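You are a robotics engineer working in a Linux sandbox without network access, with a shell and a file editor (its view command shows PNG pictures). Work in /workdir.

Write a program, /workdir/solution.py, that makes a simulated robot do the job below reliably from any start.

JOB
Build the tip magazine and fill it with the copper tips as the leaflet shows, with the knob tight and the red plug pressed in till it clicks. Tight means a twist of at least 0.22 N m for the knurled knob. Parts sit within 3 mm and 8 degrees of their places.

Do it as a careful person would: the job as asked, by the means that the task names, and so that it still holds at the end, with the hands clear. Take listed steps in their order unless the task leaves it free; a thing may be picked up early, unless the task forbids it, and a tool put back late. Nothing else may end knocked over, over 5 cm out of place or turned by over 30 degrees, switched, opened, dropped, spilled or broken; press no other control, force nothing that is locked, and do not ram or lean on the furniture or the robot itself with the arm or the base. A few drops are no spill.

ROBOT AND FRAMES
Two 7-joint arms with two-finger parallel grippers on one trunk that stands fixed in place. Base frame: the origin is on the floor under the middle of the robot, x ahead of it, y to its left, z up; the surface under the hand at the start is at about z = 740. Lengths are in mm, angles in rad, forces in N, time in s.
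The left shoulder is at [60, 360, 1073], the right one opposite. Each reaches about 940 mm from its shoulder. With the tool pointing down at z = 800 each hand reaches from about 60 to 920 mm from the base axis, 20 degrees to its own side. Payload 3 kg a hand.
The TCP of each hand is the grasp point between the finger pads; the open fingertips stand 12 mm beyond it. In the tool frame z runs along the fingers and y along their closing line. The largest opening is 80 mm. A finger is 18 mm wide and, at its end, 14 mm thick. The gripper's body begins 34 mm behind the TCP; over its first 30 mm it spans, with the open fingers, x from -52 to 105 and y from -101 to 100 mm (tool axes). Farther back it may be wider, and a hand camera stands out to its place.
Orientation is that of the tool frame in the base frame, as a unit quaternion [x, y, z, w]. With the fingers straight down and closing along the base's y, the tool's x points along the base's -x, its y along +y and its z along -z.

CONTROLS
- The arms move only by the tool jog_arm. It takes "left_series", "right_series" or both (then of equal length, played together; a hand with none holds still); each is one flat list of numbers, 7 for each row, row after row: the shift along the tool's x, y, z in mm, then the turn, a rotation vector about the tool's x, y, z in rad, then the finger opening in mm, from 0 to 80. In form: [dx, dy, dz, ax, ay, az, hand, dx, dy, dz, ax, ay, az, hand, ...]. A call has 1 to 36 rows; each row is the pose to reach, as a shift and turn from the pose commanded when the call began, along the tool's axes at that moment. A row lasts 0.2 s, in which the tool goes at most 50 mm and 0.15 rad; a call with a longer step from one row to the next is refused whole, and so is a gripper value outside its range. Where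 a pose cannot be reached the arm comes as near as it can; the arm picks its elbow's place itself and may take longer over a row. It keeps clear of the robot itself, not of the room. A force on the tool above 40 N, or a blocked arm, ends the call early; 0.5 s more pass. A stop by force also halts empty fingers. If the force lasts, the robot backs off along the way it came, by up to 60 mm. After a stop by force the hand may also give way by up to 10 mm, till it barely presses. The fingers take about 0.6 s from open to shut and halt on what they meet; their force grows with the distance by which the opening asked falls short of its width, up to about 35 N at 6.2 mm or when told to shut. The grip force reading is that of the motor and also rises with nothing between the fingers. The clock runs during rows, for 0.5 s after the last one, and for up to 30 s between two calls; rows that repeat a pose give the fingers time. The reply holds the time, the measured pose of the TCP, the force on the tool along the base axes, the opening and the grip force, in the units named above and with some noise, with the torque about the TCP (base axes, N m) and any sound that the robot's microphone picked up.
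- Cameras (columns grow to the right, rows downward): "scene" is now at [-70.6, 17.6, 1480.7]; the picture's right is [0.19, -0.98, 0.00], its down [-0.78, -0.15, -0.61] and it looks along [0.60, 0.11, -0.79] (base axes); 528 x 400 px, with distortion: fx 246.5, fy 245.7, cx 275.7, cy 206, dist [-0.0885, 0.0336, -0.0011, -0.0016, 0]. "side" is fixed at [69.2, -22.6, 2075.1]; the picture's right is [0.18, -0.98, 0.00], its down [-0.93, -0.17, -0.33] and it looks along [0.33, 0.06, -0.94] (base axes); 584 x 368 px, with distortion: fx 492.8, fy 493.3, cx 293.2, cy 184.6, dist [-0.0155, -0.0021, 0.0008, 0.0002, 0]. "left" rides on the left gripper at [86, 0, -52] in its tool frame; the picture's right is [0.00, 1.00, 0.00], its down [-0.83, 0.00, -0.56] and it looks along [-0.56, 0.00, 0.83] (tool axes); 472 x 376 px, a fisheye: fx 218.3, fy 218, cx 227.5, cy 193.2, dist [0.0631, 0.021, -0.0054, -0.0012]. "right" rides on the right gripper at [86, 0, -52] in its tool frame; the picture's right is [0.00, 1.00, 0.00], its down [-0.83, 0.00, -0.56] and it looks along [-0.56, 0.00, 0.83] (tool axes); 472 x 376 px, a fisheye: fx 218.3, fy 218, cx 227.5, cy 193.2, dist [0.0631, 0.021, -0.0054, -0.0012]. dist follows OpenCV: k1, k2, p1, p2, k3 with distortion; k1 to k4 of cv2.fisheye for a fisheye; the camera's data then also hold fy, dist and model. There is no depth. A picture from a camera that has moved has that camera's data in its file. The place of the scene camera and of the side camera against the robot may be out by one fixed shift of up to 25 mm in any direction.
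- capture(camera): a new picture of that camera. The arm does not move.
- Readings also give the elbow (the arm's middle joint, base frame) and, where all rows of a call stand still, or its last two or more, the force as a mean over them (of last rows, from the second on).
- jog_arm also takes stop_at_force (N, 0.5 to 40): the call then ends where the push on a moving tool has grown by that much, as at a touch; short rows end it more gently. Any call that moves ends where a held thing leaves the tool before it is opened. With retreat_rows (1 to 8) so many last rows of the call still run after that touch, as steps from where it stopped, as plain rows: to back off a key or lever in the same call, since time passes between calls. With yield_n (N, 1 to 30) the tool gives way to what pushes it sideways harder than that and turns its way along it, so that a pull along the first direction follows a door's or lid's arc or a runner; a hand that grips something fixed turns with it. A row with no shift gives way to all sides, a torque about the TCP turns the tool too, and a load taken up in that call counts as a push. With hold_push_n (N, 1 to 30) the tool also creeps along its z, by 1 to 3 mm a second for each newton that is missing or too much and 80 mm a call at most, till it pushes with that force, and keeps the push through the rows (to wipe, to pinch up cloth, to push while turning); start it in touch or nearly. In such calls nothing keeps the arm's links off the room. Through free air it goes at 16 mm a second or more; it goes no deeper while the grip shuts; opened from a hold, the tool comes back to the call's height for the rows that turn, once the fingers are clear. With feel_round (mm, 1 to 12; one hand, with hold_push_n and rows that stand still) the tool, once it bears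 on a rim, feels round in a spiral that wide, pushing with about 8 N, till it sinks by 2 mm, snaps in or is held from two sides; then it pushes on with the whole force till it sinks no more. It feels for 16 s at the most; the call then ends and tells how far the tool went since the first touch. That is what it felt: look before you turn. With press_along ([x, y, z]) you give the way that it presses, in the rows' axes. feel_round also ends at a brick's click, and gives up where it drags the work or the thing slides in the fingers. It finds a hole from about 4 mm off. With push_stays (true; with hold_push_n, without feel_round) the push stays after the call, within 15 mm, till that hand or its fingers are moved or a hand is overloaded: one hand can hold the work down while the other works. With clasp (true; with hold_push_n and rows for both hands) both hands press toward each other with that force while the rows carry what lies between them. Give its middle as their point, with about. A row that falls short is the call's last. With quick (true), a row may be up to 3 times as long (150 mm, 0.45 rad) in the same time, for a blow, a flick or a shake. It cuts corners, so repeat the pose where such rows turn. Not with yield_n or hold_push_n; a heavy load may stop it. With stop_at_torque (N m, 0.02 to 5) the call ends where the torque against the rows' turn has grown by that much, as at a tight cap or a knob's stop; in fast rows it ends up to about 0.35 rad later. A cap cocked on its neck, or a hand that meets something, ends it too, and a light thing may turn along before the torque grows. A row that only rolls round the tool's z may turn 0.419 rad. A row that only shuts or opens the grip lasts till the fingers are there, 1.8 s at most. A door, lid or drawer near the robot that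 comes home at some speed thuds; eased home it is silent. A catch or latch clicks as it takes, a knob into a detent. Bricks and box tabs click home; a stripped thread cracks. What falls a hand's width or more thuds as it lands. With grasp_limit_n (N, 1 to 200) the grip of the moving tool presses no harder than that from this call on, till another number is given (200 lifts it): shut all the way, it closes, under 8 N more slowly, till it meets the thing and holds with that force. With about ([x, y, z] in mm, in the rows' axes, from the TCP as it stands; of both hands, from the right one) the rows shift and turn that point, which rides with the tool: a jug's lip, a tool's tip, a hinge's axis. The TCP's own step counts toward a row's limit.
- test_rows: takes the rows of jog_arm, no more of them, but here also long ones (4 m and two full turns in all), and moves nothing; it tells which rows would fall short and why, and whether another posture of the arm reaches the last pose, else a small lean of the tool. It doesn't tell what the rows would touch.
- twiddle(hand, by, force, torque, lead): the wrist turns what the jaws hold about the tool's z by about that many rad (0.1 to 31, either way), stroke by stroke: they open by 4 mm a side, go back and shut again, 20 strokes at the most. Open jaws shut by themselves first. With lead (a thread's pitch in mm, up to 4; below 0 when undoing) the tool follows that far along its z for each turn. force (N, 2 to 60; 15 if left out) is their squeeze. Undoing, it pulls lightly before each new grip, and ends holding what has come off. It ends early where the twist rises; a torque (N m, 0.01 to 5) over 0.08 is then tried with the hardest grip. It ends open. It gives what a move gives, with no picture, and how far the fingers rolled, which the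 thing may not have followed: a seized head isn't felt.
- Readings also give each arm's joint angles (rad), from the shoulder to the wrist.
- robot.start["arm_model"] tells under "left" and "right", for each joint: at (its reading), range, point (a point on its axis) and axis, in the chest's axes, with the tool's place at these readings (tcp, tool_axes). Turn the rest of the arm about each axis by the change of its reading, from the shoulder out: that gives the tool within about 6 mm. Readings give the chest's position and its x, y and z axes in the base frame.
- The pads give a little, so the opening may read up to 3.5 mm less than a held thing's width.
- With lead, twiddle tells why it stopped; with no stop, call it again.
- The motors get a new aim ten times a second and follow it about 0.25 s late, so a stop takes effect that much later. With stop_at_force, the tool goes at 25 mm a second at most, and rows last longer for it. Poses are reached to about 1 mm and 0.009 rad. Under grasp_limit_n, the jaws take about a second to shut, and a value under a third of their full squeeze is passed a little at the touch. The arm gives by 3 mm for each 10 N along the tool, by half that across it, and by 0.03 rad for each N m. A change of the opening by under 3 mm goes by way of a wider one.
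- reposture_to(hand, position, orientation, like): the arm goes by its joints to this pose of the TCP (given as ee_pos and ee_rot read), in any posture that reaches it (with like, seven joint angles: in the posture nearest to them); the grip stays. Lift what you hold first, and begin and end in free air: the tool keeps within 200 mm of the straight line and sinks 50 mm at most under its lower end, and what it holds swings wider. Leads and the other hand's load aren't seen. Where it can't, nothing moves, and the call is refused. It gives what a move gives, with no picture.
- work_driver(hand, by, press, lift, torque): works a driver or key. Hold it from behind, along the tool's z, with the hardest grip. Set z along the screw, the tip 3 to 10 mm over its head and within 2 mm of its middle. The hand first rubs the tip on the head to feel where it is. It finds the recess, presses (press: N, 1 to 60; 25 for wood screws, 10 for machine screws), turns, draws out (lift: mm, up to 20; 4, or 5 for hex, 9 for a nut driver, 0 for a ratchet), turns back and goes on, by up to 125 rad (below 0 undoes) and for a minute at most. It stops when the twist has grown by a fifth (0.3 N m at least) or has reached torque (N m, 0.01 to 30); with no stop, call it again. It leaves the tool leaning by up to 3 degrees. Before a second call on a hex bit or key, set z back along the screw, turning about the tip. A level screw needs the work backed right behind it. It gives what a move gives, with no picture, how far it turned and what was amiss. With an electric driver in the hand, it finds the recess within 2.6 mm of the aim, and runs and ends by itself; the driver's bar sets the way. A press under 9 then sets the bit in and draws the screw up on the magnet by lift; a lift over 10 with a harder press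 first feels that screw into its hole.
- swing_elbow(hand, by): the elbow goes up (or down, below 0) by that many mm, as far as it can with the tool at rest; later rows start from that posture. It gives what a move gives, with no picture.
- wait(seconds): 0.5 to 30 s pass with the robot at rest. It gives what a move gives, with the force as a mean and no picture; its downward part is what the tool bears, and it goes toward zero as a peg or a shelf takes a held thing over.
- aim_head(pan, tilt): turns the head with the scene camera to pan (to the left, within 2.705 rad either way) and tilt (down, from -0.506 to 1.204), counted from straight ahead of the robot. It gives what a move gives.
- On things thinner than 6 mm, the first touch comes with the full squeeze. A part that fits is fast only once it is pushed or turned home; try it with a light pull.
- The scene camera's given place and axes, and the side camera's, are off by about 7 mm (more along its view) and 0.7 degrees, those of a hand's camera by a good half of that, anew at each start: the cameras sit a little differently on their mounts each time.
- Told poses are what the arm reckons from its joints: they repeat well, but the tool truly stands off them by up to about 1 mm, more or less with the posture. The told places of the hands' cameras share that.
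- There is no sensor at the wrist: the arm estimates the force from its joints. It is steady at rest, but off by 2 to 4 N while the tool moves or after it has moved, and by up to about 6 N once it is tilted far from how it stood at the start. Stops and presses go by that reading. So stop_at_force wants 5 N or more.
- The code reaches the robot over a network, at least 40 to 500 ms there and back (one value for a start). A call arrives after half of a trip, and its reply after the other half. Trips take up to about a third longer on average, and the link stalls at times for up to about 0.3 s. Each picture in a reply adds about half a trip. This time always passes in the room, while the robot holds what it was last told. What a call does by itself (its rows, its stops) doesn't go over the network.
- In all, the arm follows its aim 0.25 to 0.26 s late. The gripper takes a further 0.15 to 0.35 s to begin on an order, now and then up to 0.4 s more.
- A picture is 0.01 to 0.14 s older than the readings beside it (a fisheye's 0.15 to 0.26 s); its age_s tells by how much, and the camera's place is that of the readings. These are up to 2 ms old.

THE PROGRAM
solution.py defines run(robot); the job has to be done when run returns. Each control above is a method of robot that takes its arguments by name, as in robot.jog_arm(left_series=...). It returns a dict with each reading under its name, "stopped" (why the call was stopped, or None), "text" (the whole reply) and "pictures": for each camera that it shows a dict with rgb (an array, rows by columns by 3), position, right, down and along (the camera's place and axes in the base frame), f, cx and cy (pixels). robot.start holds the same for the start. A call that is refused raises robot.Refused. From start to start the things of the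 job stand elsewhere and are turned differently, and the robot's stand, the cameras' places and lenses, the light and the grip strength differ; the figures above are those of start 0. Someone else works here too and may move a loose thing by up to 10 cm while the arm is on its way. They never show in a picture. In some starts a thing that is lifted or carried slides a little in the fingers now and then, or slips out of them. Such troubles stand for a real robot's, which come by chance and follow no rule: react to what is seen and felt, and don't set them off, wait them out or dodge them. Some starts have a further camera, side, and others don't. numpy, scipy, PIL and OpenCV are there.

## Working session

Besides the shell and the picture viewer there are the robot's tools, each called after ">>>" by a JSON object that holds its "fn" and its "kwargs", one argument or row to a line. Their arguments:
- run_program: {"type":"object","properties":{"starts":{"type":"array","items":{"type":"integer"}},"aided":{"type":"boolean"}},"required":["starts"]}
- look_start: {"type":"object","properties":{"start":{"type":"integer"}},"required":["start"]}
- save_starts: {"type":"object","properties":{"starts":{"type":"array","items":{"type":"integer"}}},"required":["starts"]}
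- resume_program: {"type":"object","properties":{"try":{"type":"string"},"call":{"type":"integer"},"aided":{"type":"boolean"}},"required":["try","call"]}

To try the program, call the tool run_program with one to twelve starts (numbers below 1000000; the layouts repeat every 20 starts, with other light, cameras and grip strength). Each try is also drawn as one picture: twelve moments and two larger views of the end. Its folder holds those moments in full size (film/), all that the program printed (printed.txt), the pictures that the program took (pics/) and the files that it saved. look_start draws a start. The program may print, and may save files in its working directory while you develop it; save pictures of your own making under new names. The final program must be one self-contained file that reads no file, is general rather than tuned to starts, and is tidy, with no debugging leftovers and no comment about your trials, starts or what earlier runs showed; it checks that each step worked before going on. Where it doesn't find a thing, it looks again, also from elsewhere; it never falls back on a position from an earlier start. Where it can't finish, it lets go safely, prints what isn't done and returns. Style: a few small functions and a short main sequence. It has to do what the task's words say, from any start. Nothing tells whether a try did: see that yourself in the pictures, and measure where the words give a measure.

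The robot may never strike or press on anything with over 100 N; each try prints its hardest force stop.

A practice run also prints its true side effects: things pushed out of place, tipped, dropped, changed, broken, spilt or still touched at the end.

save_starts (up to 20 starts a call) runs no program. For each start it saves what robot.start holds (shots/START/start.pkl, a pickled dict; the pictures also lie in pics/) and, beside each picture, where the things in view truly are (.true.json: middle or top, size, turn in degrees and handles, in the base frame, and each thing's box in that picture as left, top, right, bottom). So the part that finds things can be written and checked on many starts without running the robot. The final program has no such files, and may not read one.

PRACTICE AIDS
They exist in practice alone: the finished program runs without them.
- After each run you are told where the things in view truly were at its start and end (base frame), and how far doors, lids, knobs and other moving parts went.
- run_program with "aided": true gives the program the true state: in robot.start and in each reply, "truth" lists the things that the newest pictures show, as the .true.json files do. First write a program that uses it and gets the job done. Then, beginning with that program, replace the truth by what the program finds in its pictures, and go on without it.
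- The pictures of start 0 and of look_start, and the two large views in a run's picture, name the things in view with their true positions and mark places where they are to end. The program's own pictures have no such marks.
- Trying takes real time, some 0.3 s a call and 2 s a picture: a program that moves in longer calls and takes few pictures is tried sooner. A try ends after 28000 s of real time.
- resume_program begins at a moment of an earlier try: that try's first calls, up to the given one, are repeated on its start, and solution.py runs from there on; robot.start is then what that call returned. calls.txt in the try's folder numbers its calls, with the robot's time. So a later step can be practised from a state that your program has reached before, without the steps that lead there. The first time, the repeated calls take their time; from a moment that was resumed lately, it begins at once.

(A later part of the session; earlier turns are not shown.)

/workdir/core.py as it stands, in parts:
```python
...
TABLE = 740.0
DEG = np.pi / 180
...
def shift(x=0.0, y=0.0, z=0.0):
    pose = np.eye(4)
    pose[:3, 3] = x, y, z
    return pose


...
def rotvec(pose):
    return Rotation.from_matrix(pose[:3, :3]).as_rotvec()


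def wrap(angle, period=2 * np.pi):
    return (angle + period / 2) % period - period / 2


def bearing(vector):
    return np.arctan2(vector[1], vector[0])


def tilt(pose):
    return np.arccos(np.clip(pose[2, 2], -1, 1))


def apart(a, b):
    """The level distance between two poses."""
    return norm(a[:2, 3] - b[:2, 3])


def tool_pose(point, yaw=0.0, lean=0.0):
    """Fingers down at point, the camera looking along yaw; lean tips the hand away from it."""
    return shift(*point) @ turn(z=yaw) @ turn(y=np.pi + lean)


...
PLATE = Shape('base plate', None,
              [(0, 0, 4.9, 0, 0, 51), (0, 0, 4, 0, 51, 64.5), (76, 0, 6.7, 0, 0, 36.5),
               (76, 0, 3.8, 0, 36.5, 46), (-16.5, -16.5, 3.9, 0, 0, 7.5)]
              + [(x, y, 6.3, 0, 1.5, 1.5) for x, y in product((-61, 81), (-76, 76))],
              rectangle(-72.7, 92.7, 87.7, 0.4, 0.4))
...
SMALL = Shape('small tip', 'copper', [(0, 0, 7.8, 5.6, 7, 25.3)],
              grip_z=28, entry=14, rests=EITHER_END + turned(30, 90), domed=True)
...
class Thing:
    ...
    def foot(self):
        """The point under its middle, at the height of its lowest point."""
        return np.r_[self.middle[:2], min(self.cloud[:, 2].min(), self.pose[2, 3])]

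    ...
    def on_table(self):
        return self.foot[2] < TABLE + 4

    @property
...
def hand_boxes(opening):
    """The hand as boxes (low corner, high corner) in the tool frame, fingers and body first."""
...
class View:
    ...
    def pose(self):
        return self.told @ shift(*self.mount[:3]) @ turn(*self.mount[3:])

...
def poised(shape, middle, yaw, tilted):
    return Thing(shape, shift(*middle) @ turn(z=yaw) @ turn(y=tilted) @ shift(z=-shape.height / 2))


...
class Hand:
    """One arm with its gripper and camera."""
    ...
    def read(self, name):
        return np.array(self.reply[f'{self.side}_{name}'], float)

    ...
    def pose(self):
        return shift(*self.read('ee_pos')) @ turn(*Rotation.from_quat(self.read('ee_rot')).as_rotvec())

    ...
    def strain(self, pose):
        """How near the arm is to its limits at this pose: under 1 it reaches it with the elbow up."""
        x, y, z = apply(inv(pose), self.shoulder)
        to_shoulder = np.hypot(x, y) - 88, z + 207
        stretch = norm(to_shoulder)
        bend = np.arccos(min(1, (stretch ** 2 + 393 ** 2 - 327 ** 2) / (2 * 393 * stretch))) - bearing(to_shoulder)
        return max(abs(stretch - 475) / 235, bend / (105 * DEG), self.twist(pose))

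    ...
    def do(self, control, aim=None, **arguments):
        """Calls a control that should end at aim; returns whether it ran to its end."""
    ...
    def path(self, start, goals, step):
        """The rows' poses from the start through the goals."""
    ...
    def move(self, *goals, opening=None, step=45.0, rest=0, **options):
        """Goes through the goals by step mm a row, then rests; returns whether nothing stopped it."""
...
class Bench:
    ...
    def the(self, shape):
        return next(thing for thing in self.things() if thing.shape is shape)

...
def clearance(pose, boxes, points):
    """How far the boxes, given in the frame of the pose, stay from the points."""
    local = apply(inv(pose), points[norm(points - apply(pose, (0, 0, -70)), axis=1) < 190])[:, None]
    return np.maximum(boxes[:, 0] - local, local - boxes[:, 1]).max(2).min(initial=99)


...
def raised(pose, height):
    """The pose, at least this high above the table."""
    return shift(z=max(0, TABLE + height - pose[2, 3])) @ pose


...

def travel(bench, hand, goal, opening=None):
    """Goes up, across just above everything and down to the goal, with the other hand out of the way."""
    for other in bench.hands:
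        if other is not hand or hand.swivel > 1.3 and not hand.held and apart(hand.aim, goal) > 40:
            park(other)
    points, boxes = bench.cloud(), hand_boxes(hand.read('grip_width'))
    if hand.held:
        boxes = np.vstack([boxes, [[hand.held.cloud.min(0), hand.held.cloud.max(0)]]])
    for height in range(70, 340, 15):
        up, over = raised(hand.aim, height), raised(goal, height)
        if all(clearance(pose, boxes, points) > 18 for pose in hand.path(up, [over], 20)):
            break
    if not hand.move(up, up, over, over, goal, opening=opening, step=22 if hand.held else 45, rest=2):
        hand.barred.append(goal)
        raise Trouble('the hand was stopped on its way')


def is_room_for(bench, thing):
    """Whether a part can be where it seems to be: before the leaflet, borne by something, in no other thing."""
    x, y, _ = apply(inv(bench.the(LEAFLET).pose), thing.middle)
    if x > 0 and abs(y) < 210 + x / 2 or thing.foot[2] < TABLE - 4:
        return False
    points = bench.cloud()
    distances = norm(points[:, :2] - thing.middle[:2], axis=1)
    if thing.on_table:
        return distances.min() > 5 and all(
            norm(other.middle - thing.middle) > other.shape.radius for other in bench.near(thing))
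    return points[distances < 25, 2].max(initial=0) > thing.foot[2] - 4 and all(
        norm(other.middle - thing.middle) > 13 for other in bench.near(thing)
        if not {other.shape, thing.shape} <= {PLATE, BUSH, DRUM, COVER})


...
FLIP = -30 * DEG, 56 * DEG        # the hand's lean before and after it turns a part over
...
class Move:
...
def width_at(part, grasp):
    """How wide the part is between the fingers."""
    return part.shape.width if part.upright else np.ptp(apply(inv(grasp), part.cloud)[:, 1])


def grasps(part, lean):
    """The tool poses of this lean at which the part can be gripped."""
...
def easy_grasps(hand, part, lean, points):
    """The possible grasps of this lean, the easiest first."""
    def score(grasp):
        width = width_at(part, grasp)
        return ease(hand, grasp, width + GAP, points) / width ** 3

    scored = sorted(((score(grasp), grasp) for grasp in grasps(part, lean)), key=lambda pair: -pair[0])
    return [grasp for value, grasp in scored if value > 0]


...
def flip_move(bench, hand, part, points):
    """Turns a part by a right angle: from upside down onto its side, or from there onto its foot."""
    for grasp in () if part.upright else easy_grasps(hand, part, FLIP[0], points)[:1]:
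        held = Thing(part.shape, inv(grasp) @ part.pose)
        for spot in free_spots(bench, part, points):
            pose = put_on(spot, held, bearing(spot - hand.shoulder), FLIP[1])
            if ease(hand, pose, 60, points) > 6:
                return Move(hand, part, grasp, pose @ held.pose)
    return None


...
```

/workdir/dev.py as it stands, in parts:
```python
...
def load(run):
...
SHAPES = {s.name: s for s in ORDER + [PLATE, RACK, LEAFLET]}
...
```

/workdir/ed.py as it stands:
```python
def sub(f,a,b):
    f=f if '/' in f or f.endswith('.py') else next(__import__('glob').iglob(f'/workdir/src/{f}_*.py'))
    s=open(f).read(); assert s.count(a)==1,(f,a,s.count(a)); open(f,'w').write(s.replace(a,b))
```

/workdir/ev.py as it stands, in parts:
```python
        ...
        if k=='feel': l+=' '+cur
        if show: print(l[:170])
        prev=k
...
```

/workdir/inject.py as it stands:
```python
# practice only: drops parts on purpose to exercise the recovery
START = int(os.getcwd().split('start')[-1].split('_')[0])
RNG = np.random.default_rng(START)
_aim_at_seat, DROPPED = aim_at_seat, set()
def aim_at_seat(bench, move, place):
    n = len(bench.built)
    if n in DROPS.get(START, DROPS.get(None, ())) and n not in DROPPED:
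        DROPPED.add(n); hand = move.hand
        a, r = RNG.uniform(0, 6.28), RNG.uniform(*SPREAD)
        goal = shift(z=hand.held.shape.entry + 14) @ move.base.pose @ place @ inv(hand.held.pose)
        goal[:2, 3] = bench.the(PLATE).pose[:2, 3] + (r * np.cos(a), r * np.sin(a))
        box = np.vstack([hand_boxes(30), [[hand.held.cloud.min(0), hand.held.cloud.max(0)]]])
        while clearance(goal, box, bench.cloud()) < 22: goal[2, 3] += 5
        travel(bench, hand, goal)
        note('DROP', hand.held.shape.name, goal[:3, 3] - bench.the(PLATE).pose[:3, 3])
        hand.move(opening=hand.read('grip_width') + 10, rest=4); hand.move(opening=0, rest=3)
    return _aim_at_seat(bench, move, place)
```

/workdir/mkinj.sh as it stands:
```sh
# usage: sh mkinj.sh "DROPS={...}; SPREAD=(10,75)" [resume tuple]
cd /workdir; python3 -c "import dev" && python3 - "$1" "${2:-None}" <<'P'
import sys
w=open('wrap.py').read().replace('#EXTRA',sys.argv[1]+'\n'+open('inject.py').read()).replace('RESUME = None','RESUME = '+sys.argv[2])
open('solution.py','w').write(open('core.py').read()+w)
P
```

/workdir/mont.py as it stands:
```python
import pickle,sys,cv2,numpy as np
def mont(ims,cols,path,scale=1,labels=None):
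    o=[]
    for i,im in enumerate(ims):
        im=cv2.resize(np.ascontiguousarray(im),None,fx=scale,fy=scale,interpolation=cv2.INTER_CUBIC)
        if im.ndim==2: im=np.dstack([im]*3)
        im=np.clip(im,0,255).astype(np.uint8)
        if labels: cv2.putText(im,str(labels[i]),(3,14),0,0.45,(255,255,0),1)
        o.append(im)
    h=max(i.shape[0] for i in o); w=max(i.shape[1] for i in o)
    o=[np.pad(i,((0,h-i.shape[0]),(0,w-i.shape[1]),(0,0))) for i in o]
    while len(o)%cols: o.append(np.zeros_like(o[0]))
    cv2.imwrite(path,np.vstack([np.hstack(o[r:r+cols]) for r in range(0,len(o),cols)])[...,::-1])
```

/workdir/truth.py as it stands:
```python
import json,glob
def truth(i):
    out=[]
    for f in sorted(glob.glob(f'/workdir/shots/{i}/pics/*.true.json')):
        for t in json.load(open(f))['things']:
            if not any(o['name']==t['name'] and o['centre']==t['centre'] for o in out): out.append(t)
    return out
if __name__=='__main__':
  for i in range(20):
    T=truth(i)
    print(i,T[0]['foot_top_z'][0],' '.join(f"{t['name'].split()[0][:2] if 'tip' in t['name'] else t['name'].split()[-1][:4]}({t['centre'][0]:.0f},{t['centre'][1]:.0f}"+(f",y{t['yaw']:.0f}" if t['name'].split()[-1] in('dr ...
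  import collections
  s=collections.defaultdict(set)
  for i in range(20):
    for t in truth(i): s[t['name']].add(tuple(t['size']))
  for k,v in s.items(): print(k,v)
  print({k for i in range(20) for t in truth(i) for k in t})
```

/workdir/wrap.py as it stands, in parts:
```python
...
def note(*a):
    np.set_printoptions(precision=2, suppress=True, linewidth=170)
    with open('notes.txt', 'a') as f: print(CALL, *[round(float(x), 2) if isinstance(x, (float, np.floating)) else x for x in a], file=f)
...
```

```bash
cd /workdir && python3 - <<'E'
from ed import sub
sub('a','''        return self.foot[2] < TABLE + 4
''','''        return self.foot[2] < TABLE + 4 and not (self.shape.flat and tilt(self.pose) > 4 * DEG)
''')
sub('e','points[distances < 25, 2].max(initial=0)','points[distances < 17 + thing.shape.radius, 2].max(initial=TABLE)')
sub('f','''    """The possible grasps of this lean, the easiest first."""''','''    """The possible grasps of this lean, the easiest first; in a tight spot they are shallow or off centre."""''')
sub('f','''    scored = sorted(((score(grasp), grasp) for grasp in grasps(part, lean)), key=lambda pair: -pair[0])
    return [grasp for value, grasp in scored if value > 0]
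''','''    for higher, aside in product((0, 3, 5.5), (0,) if lean else (0, 5, -5)):
        options = [shift(z=higher) @ grasp @ shift(aside) for grasp in grasps(part, lean)]
        if possible := [grasp for grasp in options if score(grasp) > 0]:
            return sorted(possible, key=score, reverse=True)
    return []
''')
sub('f','''bearing(spot - hand.shoulder), FLIP[1])''','''bearing(spot - hand.shoulder), min(FLIP[1], FLIP[0] + tilt(part.pose)))''')
sub('e','''def travel(bench, hand, goal, opening=None):''','''def detour(bench, hand, goal):
    """Poses that lead a held tip round the drum, since one that falls in between the pockets is hard to get out."""
    centre, radius = bench.the(PLATE).pose, 82
    if not (hand.held and hand.held.shape.domed) or apart(hand.aim, goal) < 20:
        return []
    start, end = (bearing((pose - centre)[:, 3]) for pose in (hand.aim, goal))
    lead_in, lead_out = (np.arccos(min(1, radius / apart(pose, centre))) for pose in (hand.aim, goal))
    sweep = wrap(end - start)
    angles = end - np.sign(sweep) * np.arange(lead_out, abs(sweep) - lead_in + 1e-6, 15 * DEG)[::-1]
    poses = [shift(*(centre - goal)[:2, 3]) @ shift(radius * np.cos(a), radius * np.sin(a)) @ goal for a in angles]
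    return [pose for pose in poses if hand.strain(raised(pose, 120)) < 1]


def travel(bench, hand, goal, opening=None):''')
sub('e','''        up, over = raised(hand.aim, height), raised(goal, height)
        if all(clearance(pose, boxes, points) > 18 for pose in hand.path(up, [over], 20)):
            break
    if not hand.move(up, up, over, over, goal,''','''        up, *via, over = (raised(pose, height) for pose in (hand.aim, *detour(bench, hand, goal), goal))
        if all(clearance(pose, boxes, points) > 18 for pose in hand.path(up, [*via, over], 20)):
            break
    if not hand.move(up, up, *via, over, over, goal,''')
E
python3 t_el.py 013
```

```text
013_start12 183 [cover q0.70 [595.1 185.3 758.1] t9 b91] 9 TRUE [('amber', [607.0, 190.0, 757.0], 10)]
      plan seat_move left
013_start2 77 [large tip q0.72 [611.1  34.8 779.7] t125 b-128] 12 TRUE [('large', [610.0, 34.0, 778.0], 125)]
      plan shift_move left
013_start2 127 [large tip q0.66 [674.9 -65.8 764.7] t89 b116] 15 TRUE [('large', [673.0, -66.0, 764.0], 89)]
      plan shift_move right
013_start2 183 [large tip q0.83 [560.5 -19.1 764.1] t92 b-180] 17 TRUE [('large', [560.0, -18.0, 764.0], 92), ('small', [408.0, -90.0, 748.0], 90)]
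      plan flip_move right
013_start3 61 [drum q0.63 [602.6 121.5 800.6] t36 b64] 10 TRUE [('magaz', [604.0, 121.0, 800.0], 36)]
      plan seat_move left
013_start5 88 [large tip q0.77 [ 455.8 -197.7  754.5] t179 b52] 10 TRUE [('large', [456.0, -198.0, 753.0], 180)]
      plan flip_move right
013_start5 178 [small tip q0.70 [608.  -58.1 762.1] t102 b-67] 16 TRUE [('small', [608.0, -58.0, 762.0], 90)]
      plan flip_move right
013_start5 219 [small tip q0.39 [556.2  11.7 771.6] t41 b-95] 8 TRUE [('small', [556.0, 12.0, 771.0], 40)]
      NO PLAN 1
013_start5 270 [small tip q0.46 [589.9  40.6 767. ] t88 b-28] 9 TRUE [('small', [589.0, 41.0, 767.0], 90)]
      NO PLAN 1
013_start6 48 [bronze bush q0.48 [547.8  14.  771.6] t1] 2 TRUE [('bronz', [548.0, 14.0, 772.0], 0)]
      plan seat_move left
013_start6 234 [red plug q0.48 [554.8  44.  804. ] t1] 3 TRUE [('dust ', [555.0, 44.0, 804.0], 0)]
      plan seat_move left
```

```bash
cd /workdir && python3 - <<'E'
from ed import sub
sub('e','abs(sweep) - lead_in + 1e-6','max(abs(sweep) - lead_in, 1e-6)')
E
cat > t4.py <<'E'
from dev import *
C=pickle.load(open('cases.pkl','rb'))
for k,p in((('013_start5',219),poised(SMALL,(556.2,11.7,771.6),-95*DEG,41*DEG)),(('013_start5',270),poised(SMALL,(589.4,40.8,767.5),-30*DEG,90*DEG))):
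    L,views=C[k]; pts=np.vstack([Thing(SHAPES[n],q).cloud for l in L for n,q in l]); pts=pts[norm(pts-p.middle,axis=1)<130]
    for hi in (0,3,5.5,8,11):
        R=[]
        for yaw,aside,lean in product(range(0,180,6),(-9,-7,-5,0,5,7,9),(0,-25,25)):
            g=tool_pose(p.middle+(0,0,5+hi),yaw*DEG,lean*DEG)@shift(aside)
            w=width_at(p,g); R.append((round(clearance(g,hand_boxes(w+3)[:7],pts),1),yaw,aside,lean,round(w)))
        print(hi,sorted(R)[-3:],sorted(r for r in R if r[3]==0)[-1])
E
python3 t4.py | sed 's/np.float64//g'
```

```text
0 [((-1.3), 18, -9, -25, 25), ((-1.2), 18, -7, -25, 25), ((-1.0), 24, -9, -25, 24)] ((-1.4), 174, -7, 0, 25)
3 [((-1.1), 24, -9, -25, 24), ((-1.0), 24, -7, -25, 24), ((-0.6), 24, -5, -25, 24)] ((-1.4), 174, -7, 0, 25)
5.5 [((-0.6), 18, -7, -25, 25), ((-0.6), 18, -5, -25, 25), ((-0.2), 24, -7, -25, 24)] ((-1.4), 174, -7, 0, 25)
8 [((-0.2), 24, -7, 0, 24), ((0.0), 24, -7, -25, 24), ((0.3), 18, -5, -25, 25)] ((-0.2), 24, -7, 0, 24)
11 [((0.6), 6, 0, 0, 25), ((0.7), 18, -5, 0, 25), ((0.9), 24, -5, 0, 24)] ((0.9), 24, -5, 0, 24)
0 [((-2.5), 96, -9, 25, 27), ((-2.5), 96, -7, 0, 27), ((-2.4), 108, -7, 0, 26)] ((-2.4), 108, -7, 0, 26)
3 [((-1.8), 96, -9, 0, 27), ((-1.5), 96, -7, 0, 27), ((-0.8), 102, -7, 0, 26)] ((-0.8), 102, -7, 0, 26)
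5.5 [((-1.8), 96, -9, 0, 27), ((-1.5), 96, -7, 0, 27), ((-0.8), 102, -7, 0, 26)] ((-0.8), 102, -7, 0, 26)
8 [((-1.6), 54, 9, 25, 26), ((-1.5), 96, -7, 0, 27), ((-0.8), 102, -7, 0, 26)] ((-0.8), 102, -7, 0, 26)
11 [((-0.8), 102, -7, 0, 26), ((-0.7), 60, 7, 25, 25), ((-0.7), 60, 9, 25, 25)] ((-0.8), 102, -7, 0, 26)
```

```bash
cd /workdir && cat >> inject.py <<'E'
_move, _travel, ARMED = Hand.move, travel, []
def travel(bench, hand, goal, opening=None):
    n = len(bench.built)
    if hand.held and n in MOVING.get(START, ()) and n not in DROPPED:
        DROPPED.add(n); ARMED.append(bench)
    _travel(bench, hand, goal, opening)
def slipping_move(self, *goals, **kw):
    if ARMED and self.held:
        bench = ARMED.pop(); path = self.path(self.aim, goals, 22); k = int(RNG.uniform(0.4, 0.9) * len(path))
        w = float(self.read('grip_width')) + 12
        rows = [[*row[:3, 3], *rotvec(row), w * (i >= k)] for i, row in enumerate(inv(self.aim) @ path[:min(36, k + 3)])]
        name = self.held.shape.name
        self.do('jog_arm', **{f'{self.side}_series': np.ravel(rows).tolist()})
        note('DROP', name, self.pose[:3, 3] - bench.the(PLATE).pose[:3, 3])
        _move(self, opening=w, rest=2); _move(self, opening=0, rest=3)
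    return _move(self, *goals, **kw)
Hand.move = slipping_move
print = lambda *a, _p=print, **k: _p(*a, **k) if k or not str(a[0]).startswith('Trying') else None
E
sh mkinj.sh "DROPS={12:(10,11,12),3:(1,11,12)}; SPREAD=(10,70); MOVING={13:(0,2,3,4,10,12),14:(1,6,7,8,11,12),15:(0,1,5,9,10,11)}"
python3 - <<'E'
from ed import sub
sub('ev.py',"        if show: print(l[:170])","        if k in('left','real') or k=='feel' and abs(vec[0][2])<3 or k=='twiddle' and abs(vec[0][2])<3.5: show=k=='real'\n        if k=='plan': l=l.split('->')[0].replace('_move','')\n        if k=='stock': l=re.sub(r'\\(.*\\)','',l)\n        if k=='TROUBLE' and 'slipped' in l and prev in('DROP','STOP'): show=False\n        if show: print(l[:150])")
E
```

```text
(no output)
```

>>> {"fn": "run_program", "kwargs": {
  "starts": [12,3,13,14,15],
  "aided": true
}}

```text
start 12: the program ran to its end; ended at 817 s after 295 calls; force stops 0; side effects: none; picture: runs/014_start12/film.png
truly, at the start (base frame, mm): bronze bush middle [599.0, 198.0, 758.0], turned -56.0 degrees; magazine drum middle [466.0, 331.0, 756.0], turned -172.0 degrees; large copper tip middle [620.0, -165.0, 753.0], turned -7.0 degrees; small copper tip middle [684.0, 103.0, 752.0], turned 45.0 degrees; large copper tip middle [674.0, -81.0, 753.0], turned 116.0 degrees; small copper tip middle [673.0, -218.0, 752.0], turned 144.0 degrees; large copper tip middle [401.0, 7.0, 753.0], turned -2.0 degrees; small copper tip middle [667.0, -166.0, 752.0], turned -81.0 degrees; large copper tip middle [363.0, -109.0, 753.0], turned -4.0 degrees; small copper tip middle [403.0, -58.0, 752.0], turned 147.0 degrees; amber magazine cover middle [707.0, 372.0, 748.0], turned -71.0 degrees; knurled knob middle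 [452.0, -6.0, 749.0], turned -39.0 degrees; dust plug middle [517.0, -296.0, 750.0], turned -85.0 degrees
truly, at the end (base frame, mm): bronze bush middle [578.0, 70.0, 772.0], turned -67.0 degrees; magazine drum middle [578.0, 71.0, 770.0], turned -177.0 degrees; large copper tip middle [575.0, 115.0, 772.0], turned 31.0 degrees; small copper tip middle [607.0, 104.0, 771.0], turned 3.0 degrees; large copper tip middle [621.0, 74.0, 772.0], turned 101.0 degrees; small copper tip middle [546.0, 100.0, 771.0], turned 129.0 degrees; large copper tip middle [535.0, 69.0, 772.0], turned 45.0 degrees; small copper tip middle [610.0, 43.0, 771.0], turned -98.0 degrees; large copper tip middle [580.0, 29.0, 772.0], turned -12.0 degrees; small copper tip middle [549.0, 39.0, 771.0], turned -176.0 degrees; amber magazine cover middle [591.0, 69.0, 798.0], turned -90.0 degrees; knurled knob middle [578.0, 70.0, 815.0], turned -39.0 degrees; dust plug middle [535.0, 69.0, 799.0], turned -128.0 degrees
The magazine is built and filled, the knob is tight and the plug has clicked in.

start 3: the program ran to its end; ended at 1005 s after 306 calls; force stops 0; side effects: none; picture: runs/014_start3/film.png
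truly, at the start (base frame, mm): bronze bush middle [712.0, 70.0, 758.0], turned 9.0 degrees; magazine drum middle [429.0, 218.0, 756.0], turned -43.0 degrees; large copper tip middle [658.0, -266.0, 753.0], turned 66.0 degrees; small copper tip middle [401.0, -277.0, 752.0], turned 70.0 degrees; large copper tip middle [599.0, 201.0, 753.0], turned -68.0 degrees; small copper tip middle [650.0, -79.0, 752.0], turned -107.0 degrees; large copper tip middle [350.0, 26.0, 753.0], turned 101.0 degrees; small copper tip middle [421.0, -182.0, 752.0], turned -61.0 degrees; large copper tip middle [460.0, -3.0, 753.0], turned 115.0 degrees; small copper tip middle [616.0, -31.0, 752.0], turned -114.0 degrees; amber magazine cover middle [700.0, 314.0, 748.0], turned -82.0 degrees; knurled knob middle [476.0, -340.0, 749.0], turned 125.0 degrees; dust plug middle [441.0, 71.0, 750.0], turned 73.0 degrees; leaflet middle [868.0, -18.0, 873.0], turned -89.0 degrees
truly, at the end (base frame, mm): bronze bush middle [578.0, 70.0, 772.0], turned 1.0 degrees; magazine drum middle [578.0, 71.0, 770.0], turned -90.0 degrees; large copper tip middle [577.0, 114.0, 772.0], turned 106.0 degrees; small copper tip middle [548.0, 40.0, 771.0], turned 136.0 degrees; large copper tip middle [621.0, 71.0, 772.0], turned -7.0 degrees; small copper tip middle [608.0, 101.0, 771.0], turned -51.0 degrees; large copper tip middle [536.0, 71.0, 772.0], turned 167.0 degrees; small copper tip middle [609.0, 41.0, 771.0], turned -79.0 degrees; large copper tip middle [578.0, 28.0, 772.0], turned 106.0 degrees; small copper tip middle [548.0, 101.0, 771.0], turned -156.0 degrees; amber magazine cover middle [591.0, 71.0, 798.0], turned -91.0 degrees; knurled knob middle [578.0, 70.0, 815.0], turned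 71.0 degrees; dust plug middle [535.0, 71.0, 799.0], turned 168.0 degrees
The magazine is built and filled, the knob is tight and the plug has clicked in.

start 13: the program ran to its end; ended at 816 s after 289 calls; force stops 0; side effects: none; picture: runs/014_start13/film.png
truly, at the start (base frame, mm): bronze bush middle [622.0, 333.0, 758.0], turned 163.0 degrees; magazine drum middle [405.0, 284.0, 756.0], turned 104.0 degrees; large copper tip middle [656.0, -77.0, 753.0], turned -177.0 degrees; small copper tip middle [709.0, 184.0, 752.0], turned 137.0 degrees; large copper tip middle [467.0, -114.0, 753.0], turned -43.0 degrees; small copper tip middle [434.0, 55.0, 752.0], turned 158.0 degrees; large copper tip middle [668.0, 17.0, 753.0], turned 54.0 degrees; small copper tip middle [700.0, -128.0, 752.0], turned 98.0 degrees; large copper tip middle [601.0, 47.0, 753.0], turned -145.0 degrees; small copper tip middle [549.0, -224.0, 752.0], turned 103.0 degrees; amber magazine cover middle [633.0, 440.0, 748.0], turned 91.0 degrees; knurled knob middle [456.0, 173.0, 749.0], turned -176.0 degrees; dust plug middle [480.0, 56.0, 750.0], turned -167.0 degrees; leaflet middle [864.0, 54.0, 873.0], turned -89.0 degrees
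truly, at the end (base frame, mm): bronze bush middle [578.0, 171.0, 772.0], turned 155.0 degrees; magazine drum middle [578.0, 171.0, 770.0], turned 90.0 degrees; large copper tip middle [572.0, 66.0, 750.0], turned 67.0 degrees; small copper tip middle [709.0, 184.0, 752.0], turned 137.0 degrees; large copper tip middle [578.0, 128.0, 772.0], turned 153.0 degrees; small copper tip middle [434.0, 55.0, 752.0], turned 158.0 degrees; large copper tip middle [579.0, 213.0, 772.0], turned 73.0 degrees; small copper tip middle [700.0, -128.0, 752.0], turned 98.0 degrees; large copper tip middle [536.0, 170.0, 772.0], turned 152.0 degrees; small copper tip middle [549.0, -224.0, 752.0], turned 103.0 degrees; amber magazine cover middle [633.0, 440.0, 748.0], turned 91.0 degrees; knurled knob middle [456.0, 173.0, 749.0], turned -176.0 degrees; dust plug middle [480.0, 56.0, 750.0], turned -167.0 degrees
Stopped, since the large tip could not be put in. Not fitted: large tip, small tip, small tip, small tip, small tip, cover, knob, red plug

start 14: the program ran to its end; ended at 1077 s after 331 calls; force stops 0; side effects: none; picture: runs/014_start14/film.png
truly, at the start (base frame, mm): bronze bush middle [736.0, 148.0, 758.0], turned -3.0 degrees; magazine drum middle [576.0, 261.0, 756.0], turned 26.0 degrees; large copper tip middle [721.0, -153.0, 753.0], turned 112.0 degrees; small copper tip middle [495.0, 73.0, 752.0], turned 55.0 degrees; large copper tip middle [668.0, -233.0, 753.0], turned -113.0 degrees; small copper tip middle [484.0, -214.0, 752.0], turned -57.0 degrees; large copper tip middle [435.0, -101.0, 753.0], turned 31.0 degrees; small copper tip middle [517.0, -117.0, 752.0], turned 59.0 degrees; large copper tip middle [500.0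, -11.0, 753.0], turned 39.0 degrees; small copper tip middle [446.0, -57.0, 752.0], turned -44.0 degrees; amber magazine cover middle [771.0, 293.0, 748.0], turned -169.0 degrees; knurled knob middle [429.0, -278.0, 749.0], turned -24.0 degrees; dust plug middle [719.0, -99.0, 750.0], turned 55.0 degrees; leaflet middle [942.0, -68.0, 873.0], turned -87.0 degrees
truly, at the end (base frame, mm): bronze bush middle [628.0, 20.0, 772.0], turned -22.0 degrees; magazine drum middle [594.0, 90.0, 770.0], turned 61.0 degrees; large copper tip middle [721.0, -153.0, 753.0], turned 112.0 degrees; small copper tip middle [495.0, 73.0, 752.0], turned 55.0 degrees; large copper tip middle [668.0, -233.0, 753.0], turned -113.0 degrees; small copper tip middle [484.0, -214.0, 752.0], turned -57.0 degrees; large copper tip middle [435.0, -101.0, 753.0], turned 31.0 degrees; small copper tip middle [517.0, -117.0, 752.0], turned 59.0 degrees; large copper tip middle [500.0, -11.0, 753.0], turned 39.0 degrees; small copper tip middle [446.0, -57.0, 752.0], turned -44.0 degrees; amber magazine cover middle [771.0, 293.0, 748.0], turned -169.0 degrees; knurled knob middle [429.0, -278.0, 749.0], turned -24.0 degrees; dust plug middle [719.0, -99.0, 750.0], turned 55.0 degrees
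Stopped, since the drum could not be put in. Not fitted: drum, large tip, large tip, large tip, large tip, small tip, small tip, small tip, small tip, cover, knob, red plug

start 15: the program ran to its end; ended at 1279 s after 465 calls; force stops 1, the hardest at 40 N; side effects: none; picture: runs/014_start15/film.png
truly, at the start (base frame, mm): bronze bush middle [377.0, 92.0, 758.0], turned 127.0 degrees; magazine drum middle [552.0, 317.0, 756.0], turned 69.0 degrees; large copper tip middle [365.0, -211.0, 753.0], turned -109.0 degrees; small copper tip middle [663.0, -73.0, 752.0], turned -36.0 degrees; large copper tip middle [572.0, -348.0, 753.0], turned 131.0 degrees; small copper tip middle [718.0, 12.0, 752.0], turned 143.0 degrees; large copper tip middle [621.0, -259.0, 753.0], turned -161.0 degrees; small copper tip middle [359.0, -90.0, 752.0], turned 129.0 degrees; large copper tip middle [628.0, -212.0, 753.0], turned 148.0 degrees; small copper tip middle [629.0, -136.0, 752.0], turned 172.0 degrees; amber magazine cover middle [839.0, 333.0, 748.0], turned -42.0 degrees; knurled knob middle [506.0, 188.0, 749.0], turned 43.0 degrees; dust plug middle [693.0, -191.0, 750.0], turned 122.0 degrees; leaflet middle [891.0, -14.0, 873.0], turned -100.0 degrees; clipboard middle [888.0, -410.0, 749.0], turned -82.0 degrees
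truly, at the end (base frame, mm): bronze bush middle [578.0, 70.0, 772.0], turned 110.0 degrees; magazine drum middle [579.0, 70.0, 770.0], turned 89.0 degrees; large copper tip middle [579.0, 28.0, 772.0], turned -102.0 degrees; small copper tip middle [609.0, 40.0, 771.0], turned -89.0 degrees; large copper tip middle [536.0, 71.0, 772.0], turned 138.0 degrees; small copper tip middle [609.0, 100.0, 771.0], turned 138.0 degrees; large copper tip middle [579.0, 114.0, 772.0], turned -130.0 degrees; small copper tip middle [548.0, 40.0, 771.0], turned 164.0 degrees; large copper tip middle [622.0, 70.0, 772.0], turned 114.0 degrees; small copper tip middle [549.0, 101.0, 771.0], turned 166.0 degrees; amber magazine cover middle [591.0, 70.0, 798.0], turned -90.0 degrees; knurled knob middle [578.0, 70.0, 815.0], turned -153.0 degrees; dust plug middle [535.0, 70.0, 799.0], turned 102.0 degrees
The magazine is built and filled, the knob is tight and the plug has clicked in.
```

```bash
cd /workdir && python3 ev.py 014 | cut -c1-130 | awk '/^==/{n=0} n++<42'
```

```text
== 014_start12
95 TROUBLE the large tip is not between the fingers
101 found large tip q0.70 [ 624.5 -253.1  753.6] t0
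101 found small tip q0.66 [ 666.4 -166.   752.6] t0
187 DROP cover [ -0.29  66.8  105.84]
195 found cover q0.69 [560.  218.5 754.8] t7 b91
217 DROP knob [  7.74  19.26 105.11]
227 found knob q0.84 [584.   98.2 805.6] t19 b75
252 DROP red plug [-13.97  19.31 115.95]
261 found red plug q0.64 [516.6 309.7 751.7] t117 b-117
261 plan flip left red plug q0.64 [516.6 309.7 751.7] t117 b-117 
270 held 0.81 [-0.23  0.71 -0.15] [-0.31  4.38  0.89]
275 plan flip right red plug q0.00 [521.6 312.1 751.7] t117 b-93 
295 real 727 cpu 74
min {'hover': (0.33, 'red'), 'low': (0.13, 'large'), 'held': (0.6, 'red'), 'base': (0.7, 'knob'), 'set': (0.68, 'knob')}
== 014_start13
40 DROP bronze bush [ -0.43  -0.62 112.8 ]
48 stock  ['bronze bush']
54 stock  ['bronze bush']
58 stock  ['bronze bush']
65 found bronze bush q0.59 [573.6 166.7 767.4] t2 b54
70 low 0.54 [-0.23  1.03  2.71]
101 DROP large tip [ -0.31 -42.69  71.56]
110 found large tip q0.48 [579.4  42.1 749.5] t91 b108
131 DROP large tip [ -0.41 -43.29  70.26]
140 found large tip q0.35 [572.3  69.1 749.7] t90 b170
153 plan shift right large tip q0.35 [572.3  69.1 749.7] t90 b170 
159 TROUBLE the fingers met something beside the large tip
166 found large tip q0.58 [586.3  31.9 750.8] t89 b138
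166 found large tip q0.55 [571.6  65.7 750.3] t89 b155
166 plan shift left large tip q0.58 [586.3  31.9 750.8] t89 b138 
173 DROP large tip [-122.61 -201.59   55.56]
182 found large tip q0.64 [477.  -16.  749.5] t89 b-146
182 found large tip q0.53 [574.3  70.1 746.6] t90 b-30
182 plan shift right large tip q0.64 [477.  -16.  749.5] t89 b-146 
193 plan flip right large tip q0.00 [376.6 -69.  749.7] t90 b-96 
217 TROUBLE no large tip can be taken
225 found large tip q0.63 [571.5  65.6 751.1] t89 b155
225 plan shift left large tip q0.63 [571.5  65.6 751.1] t89 b155 
228 TROUBLE no large tip can be taken
234 found large tip q0.59 [571.7  65.8 749.7] t90 b158
234 plan shift left large tip q0.59 [571.7  65.8 749.7] t90 b158 
237 TROUBLE no large tip can be taken
243 found large tip q0.63 [571.5  65.4 750.1] t89 b156
243 plan shift left large tip q0.63 [571.5  65.4 750.1] t89 b156 
246 TROUBLE no large tip can be taken
252 found large tip q0.59 [571.5  65.5 750.6] t89 b155
252 plan shift left large tip q0.59 [571.5  65.5 750.6] t89 b155 
257 TROUBLE the fingers met something beside the large tip
263 found large tip q0.55 [571.5  65.7 750.6] t89 b155
263 TROUBLE no large tip can be taken
269 found large tip q0.57 [571.5  65.8 750.7] t89 b156
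269 plan shift left large tip q0.57 [571.5  65.8 750.7] t89 b156 
271 TROUBLE no large tip can be taken
277 found large tip q0.64 [571.6  65.5 750.2] t89 b156
277 plan shift left large tip q0.64 [571.6  65.5 750.2] t89 b156 
279 TROUBLE no large tip can be taken
== 014_start14
32 found drum q0.58 [576.9 261.6 756. ] t0
32 found cover q0.48 [769.7 305.4 748. ] t0
32 found bronze bush q0.50 [736.6 147.4 758. ] t0
32 found large tip q0.64 [ 720.4 -153.8  753.6] t0
32 found large tip q0.63 [500.8 -10.5 753.6] t0
32 found small tip q0.61 [446.4 -55.9 752.7] t0
32 found small tip q0.57 [495.4  73.5 752.6] t0
32 found small tip q0.56 [ 517.1 -116.1  752.6] t0
32 found large tip q0.52 [ 667.3 -232.4  753.6] t0
32 found large tip q0.47 [435.4 -99.2 753.6] t0
32 found small tip q0.46 [ 483.5 -214.3  752.6] t0
32 found red plug q0.78 [718.2 -99.5 750.3] t0
32 found knob q0.64 [ 428.8 -276.7  749.5] t0
55 DROP drum [ -0.91  -0.14 130.48]
63 stock  ['drum']
69 stock  ['drum']
73 stock  ['drum']
80 stock  ['drum']
84 stock  ['drum']
88 stock  ['drum']
92 stock  ['drum']
92 TROUBLE no drum can be taken
102 stock  ['drum']
106 stock  ['drum']
110 stock  ['drum']
114 stock  ['drum']
118 stock  ['drum']
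118 TROUBLE no drum can be taken
126 found drum q0.30 [ 608.1 -577.6  770.2] t15 b-92
130 TROUBLE the drum is not where it was
136 found drum q0.41 [623.9 -12.8 818. ] t7 b69
138 TROUBLE the drum is not where it was
144 stock  ['drum']
148 stock  ['drum']
155 stock  ['drum']
159 stock  ['drum']
163 stock  ['drum']
167 stock  ['drum']
167 TROUBLE no drum can be taken
176 found drum q0.32 [ 494.3 -575.5  770.4] t15 b-91
180 TROUBLE the drum is not where it was
== 014_start15
40 DROP bronze bush [  0.15  -0.2  130.7 ]
48 found bronze bush q0.48 [538.1  72.7 771.7] t1
69 DROP drum [  0.28   0.46 131.  ]
77 found drum q0.65 [564.9 123.  801.1] t37 b112
137 DROP large tip [ 73.89 -59.09 100.35]
146 found large tip q0.63 [654.8 -90.4 755. ] t179 b0
146 plan flip right large tip q0.63 [654.8 -90.4 755. ] t179 b0 
156 held 0.9 [-1.74 -0.14  4.09] [ 0.22  1.79 -0.41]
159 plan flip right large tip q0.00 [ 608.7 -379.8  749.7] t90 b178 
211 TROUBLE the small tip is not where it was
217 found small tip q0.71 [676.5 -83.6 748.6] t89 b-50
232 plan flip right small tip q0.71 [676.5 -83.6 748.6] t89 b-50 
240 DROP small tip [ -47.31 -155.79   55.95]
248 found small tip q0.64 [ 567.5 -103.5  761.6] t137 b144
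248 plan flip right small tip q0.64 [ 567.5 -103.5  761.6] t137 b144 
256 TROUBLE the fingers missed the small tip
262 found small tip q0.65 [ 567.3 -103.4  761.5] t131 b154
262 plan flip right small tip q0.65 [ 567.3 -103.4  761.5] t131 b154 
269 STOP row 1 (right hand): the force on the tool passed its limit at 40 N (the reading
270 TROUBLE the fingers missed the small tip
276 found small tip q0.34 [ 565.1 -108.9  773. ] t166 b71
276 plan flip right small tip q0.34 [ 565.1 -108.9  773. ] t166 b71 
278 TROUBLE the small tip is not where it was
284 found small tip q0.52 [ 565.5 -104.2  761.1] t144 b104
284 plan shift right small tip q0.52 [ 565.5 -104.2  761.1] t144 b104 
289 low 0.41 [ 2.91  0.21 -0.99]
292 held 0.95 [ 0.2   0.17 -0.46] [-0.49 11.17 -0.86]
295 plan flip right small tip q0.00 [ 374.1 -114.4  752.6] t180 b127 
306 plan shift right small tip q0.00 [ 373.6 -115.3  747.7] t90 b-142 
317 plan flip right small tip q0.00 [ 378.2 -110.6  747.7] t90 b-81 
325 held 0.84 [-0.56  0.24  1.56] [-0.15  4.94 -0.25]
350 DROP cover [ 44.79  44.01 101.15]
358 found cover q0.70 [669.6 143.  766.7] t13 b-14
378 DROP knob [-30.84  51.4  100.38]
386 found knob q0.69 [763.8 -63.8 772.1] t143 b171
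386 plan flip right knob q0.69 [763.8 -63.8 772.1] t143 b171 
390 TROUBLE the knob is not where it was
396 found knob q0.63 [587.1  59.9 809. ] t36 b124
396 plan flip left knob q0.63 [587.1  59.9 809. ] t36 b124 
400 TROUBLE the knob is not where it was
406 found knob q0.70 [536.5 127.7 771.7] t85 b-79
== 014_start3
53 DROP drum [ 20.79  12.4  121.27]
61 found drum q0.62 [584.6 149.4 769.9] t0
81 TROUBLE a part slipped out of the fingers
87 found large tip q0.62 [602.1 250.7 749.7] t90 b79
105 TROUBLE the large tip is not where it was
111 found large tip q0.68 [603.  251.1 750.2] t95 b78
111 stock  ['large tip']
115 stock  ['large tip']
122 found large tip q0.47 [535.9  70.6 771.8] t5 b161
149 plan flip left large tip q0.68 [603.  251.1 750.2] t95 b78 
158 held 0.95 [ 0.43  0.28 -0.88] [-0.17 11.33 -0.21]
250 DROP knob [ 14.12 -42.65 105.68]
259 found knob q0.84 [589.8  25.  800.4] t5 b-70
283 DROP red plug [ 29.88  20.06 116.83]
291 found red plug q0.53 [606.8  91.7 803.7] t1
299 held 0.58 [0.44 0.13 0.84] [ 0.07 -5.8   0.03]
306 real 846 cpu 95
min {'hover': (0.0, 'large'), 'low': (0.55, 'large'), 'held': (0.58, 'red'), 'base': (0.67, 'large'), 'set': (0.71, 'drum')}
```

```bash
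cd /workdir && ls && wc -l src/*.py && cat mk.sh mkinj.sh wrap.py inject.py
```

```text
M0.pkl
M1.pkl
M2.pkl
ba.py
cam.py
cases.pkl
ck.py
core.py
d1.py
d2.py
d3.py
dev.py
dims.py
ed.py
ev.py
exp1.py
exp2.py
exp3.py
exp4.py
exp5.py
exp6.py
hov.pkl
inject.py
lib0.py
mk.sh
mkinj.sh
mont.py
pics
runs
shots
solution.py
src
src_v1
start0
t1.py
t2.py
t3.py
t4.py
t_col.py
t_dims.py
t_dome.py
t_el.py
t_find.py
t_held.py
t_hov.py
t_hov2.py
t_hov3.py
t_plan.py
truth.py
v
wrap.py
  277 src/a_geom.py
  197 src/b_vision.py
  173 src/c_find.py
  110 src/d_hand.py
  189 src/e_bench.py
  145 src/f_plan.py
  234 src/g_work.py
 1325 total
cd /workdir; python3 -c "import dev" && cat core.py wrap.py > solution.py
# usage: sh mkinj.sh "DROPS={...}; SPREAD=(10,75)" [resume tuple]
cd /workdir; python3 -c "import dev" && python3 - "$1" "${2:-None}" <<'P'
import sys
w=open('wrap.py').read().replace('#EXTRA',sys.argv[1]+'\n'+open('inject.py').read()).replace('RESUME = None','RESUME = '+sys.argv[2])
open('solution.py','w').write(open('core.py').read()+w)
P


# ======== practice recorder (not part of the final program)
_run = run
CALL = 0
Thing.__repr__ = lambda t: f'{t.shape.name} q{t.quality:.2f} {t.middle.round(1)} t{tilt(t.pose)/DEG:.0f}' + (f' b{bearing(t.pose[:,2])/DEG:.0f}' if tilt(t.pose) > .03 else '')
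def note(*a):
    np.set_printoptions(precision=2, suppress=True, linewidth=170)
    with open('notes.txt', 'a') as f: print(CALL, *[round(float(x), 2) if isinstance(x, (float, np.floating)) else x for x in a], file=f)
def extra(hand):
    return [l for l in hand.reply['text'].split('\n') if not l.startswith(('left_', 'right_', 'chest', 'head', 'left joints', 'right joints'))]
import pickle, time, os
RESUME = None
SHAPES = {s.name: s for s in ORDER + [PLATE, RACK, LEAFLET]}
STATES = {}
_plan, _survey, _mount = plan, survey, mount
def save_state(bench):
    STATES[CALL] = ([[(t.shape.name, t.pose.copy()) for t in l] for l in (bench.fixed, bench.built, bench.loose)], [(h.mount.copy(), h.aim.copy(), h.opening) for h in bench.hands])
    pickle.dump(STATES, open('states.pkl', 'wb'))
def plan(bench, parts):
    save_state(bench)
    return _plan(bench, parts)
_take_stock = take_stock
def take_stock(bench, *a):
    save_state(bench)
    return _take_stock(bench, *a)
def survey(bench):
    if not RESUME: return _survey(bench)
    lists, hands = pickle.load(open(f'/workdir/runs/{RESUME[0]}/states.pkl', 'rb'))[RESUME[1]]
    bench.fixed, bench.built, bench.loose = [[Thing(SHAPES[n], p) for n, p in l] for l in lists]
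    for h, (m, a, o) in zip(bench.hands, hands): h.mount[:] = m; h.aim = a; h.opening = o
STEP = 0
def mount(bench, shape):
    global STEP
    STEP += 1
    if len(bench.built) < STEP: _mount(bench, shape)
#EXTRA
def run(robot):
    log = []
    class Proxy:
        start = robot.start
        Refused = robot.Refused
        def __getattr__(s, name):
            def call(**kw):
                r = getattr(robot, name)(**kw)
                log.append((name, kw, r))
                globals()['CALL'] = len(log)
                if r.get('stopped'): note('STOP', r['stopped'].split(';')[0][11:90])
                return r
            return call
    t0 = time.time()
    try:
        _run(Proxy())
    except Exception as e:
        import traceback; note('CRASH', traceback.format_exc()[-700:]); print('CRASH', e)
    finally:
        for _, _, r in log:
            for p in r['pictures'].values(): p.pop('rgb', None)
        pickle.dump(({k: v for k, v in robot.start.items() if k != 'pictures'}, log), open('log.pkl', 'wb'))
        note('real', round(time.time() - t0), 'cpu', round(time.process_time()))
# practice only: drops parts on purpose to exercise the recovery
START = int(os.getcwd().split('start')[-1].split('_')[0])
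RNG = np.random.default_rng(START)
_aim_at_seat, DROPPED = aim_at_seat, set()
def aim_at_seat(bench, move, place):
    n = len(bench.built)
    if n in DROPS.get(START, DROPS.get(None, ())) and n not in DROPPED:
        DROPPED.add(n); hand = move.hand
        a, r = RNG.uniform(0, 6.28), RNG.uniform(*SPREAD)
        goal = shift(z=hand.held.shape.entry + 14) @ move.base.pose @ place @ inv(hand.held.pose)
        goal[:2, 3] = bench.the(PLATE).pose[:2, 3] + (r * np.cos(a), r * np.sin(a))
        box = np.vstack([hand_boxes(30), [[hand.held.cloud.min(0), hand.held.cloud.max(0)]]])
        while clearance(goal, box, bench.cloud()) < 22: goal[2, 3] += 5
        travel(bench, hand, goal)
        note('DROP', hand.held.shape.name, goal[:3, 3] - bench.the(PLATE).pose[:3, 3])
        hand.move(opening=hand.read('grip_width') + 10, rest=4); hand.move(opening=0, rest=3)
    return _aim_at_seat(bench, move, place)
_move, _travel, ARMED = Hand.move, travel, []
def travel(bench, hand, goal, opening=None):
    n = len(bench.built)
    if hand.held and n in MOVING.get(START, ()) and n not in DROPPED:
        DROPPED.add(n); ARMED.append(bench)
    _travel(bench, hand, goal, opening)
def slipping_move(self, *goals, **kw):
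    if ARMED and self.held:
        bench = ARMED.pop(); path = self.path(self.aim, goals, 22); k = int(RNG.uniform(0.4, 0.9) * len(path))
        w = float(self.read('grip_width')) + 12
        rows = [[*row[:3, 3], *rotvec(row), w * (i >= k)] for i, row in enumerate(inv(self.aim) @ path[:min(36, k + 3)])]
        name = self.held.shape.name
        self.do('jog_arm', **{f'{self.side}_series': np.ravel(rows).tolist()})
        note('DROP', name, self.pose[:3, 3] - bench.the(PLATE).pose[:3, 3])
        _move(self, opening=w, rest=2); _move(self, opening=0, rest=3)
    return _move(self, *goals, **kw)
Hand.move = slipping_move
print = lambda *a, _p=print, **k: _p(*a, **k) if k or not str(a[0]).startswith('Trying') else None
```

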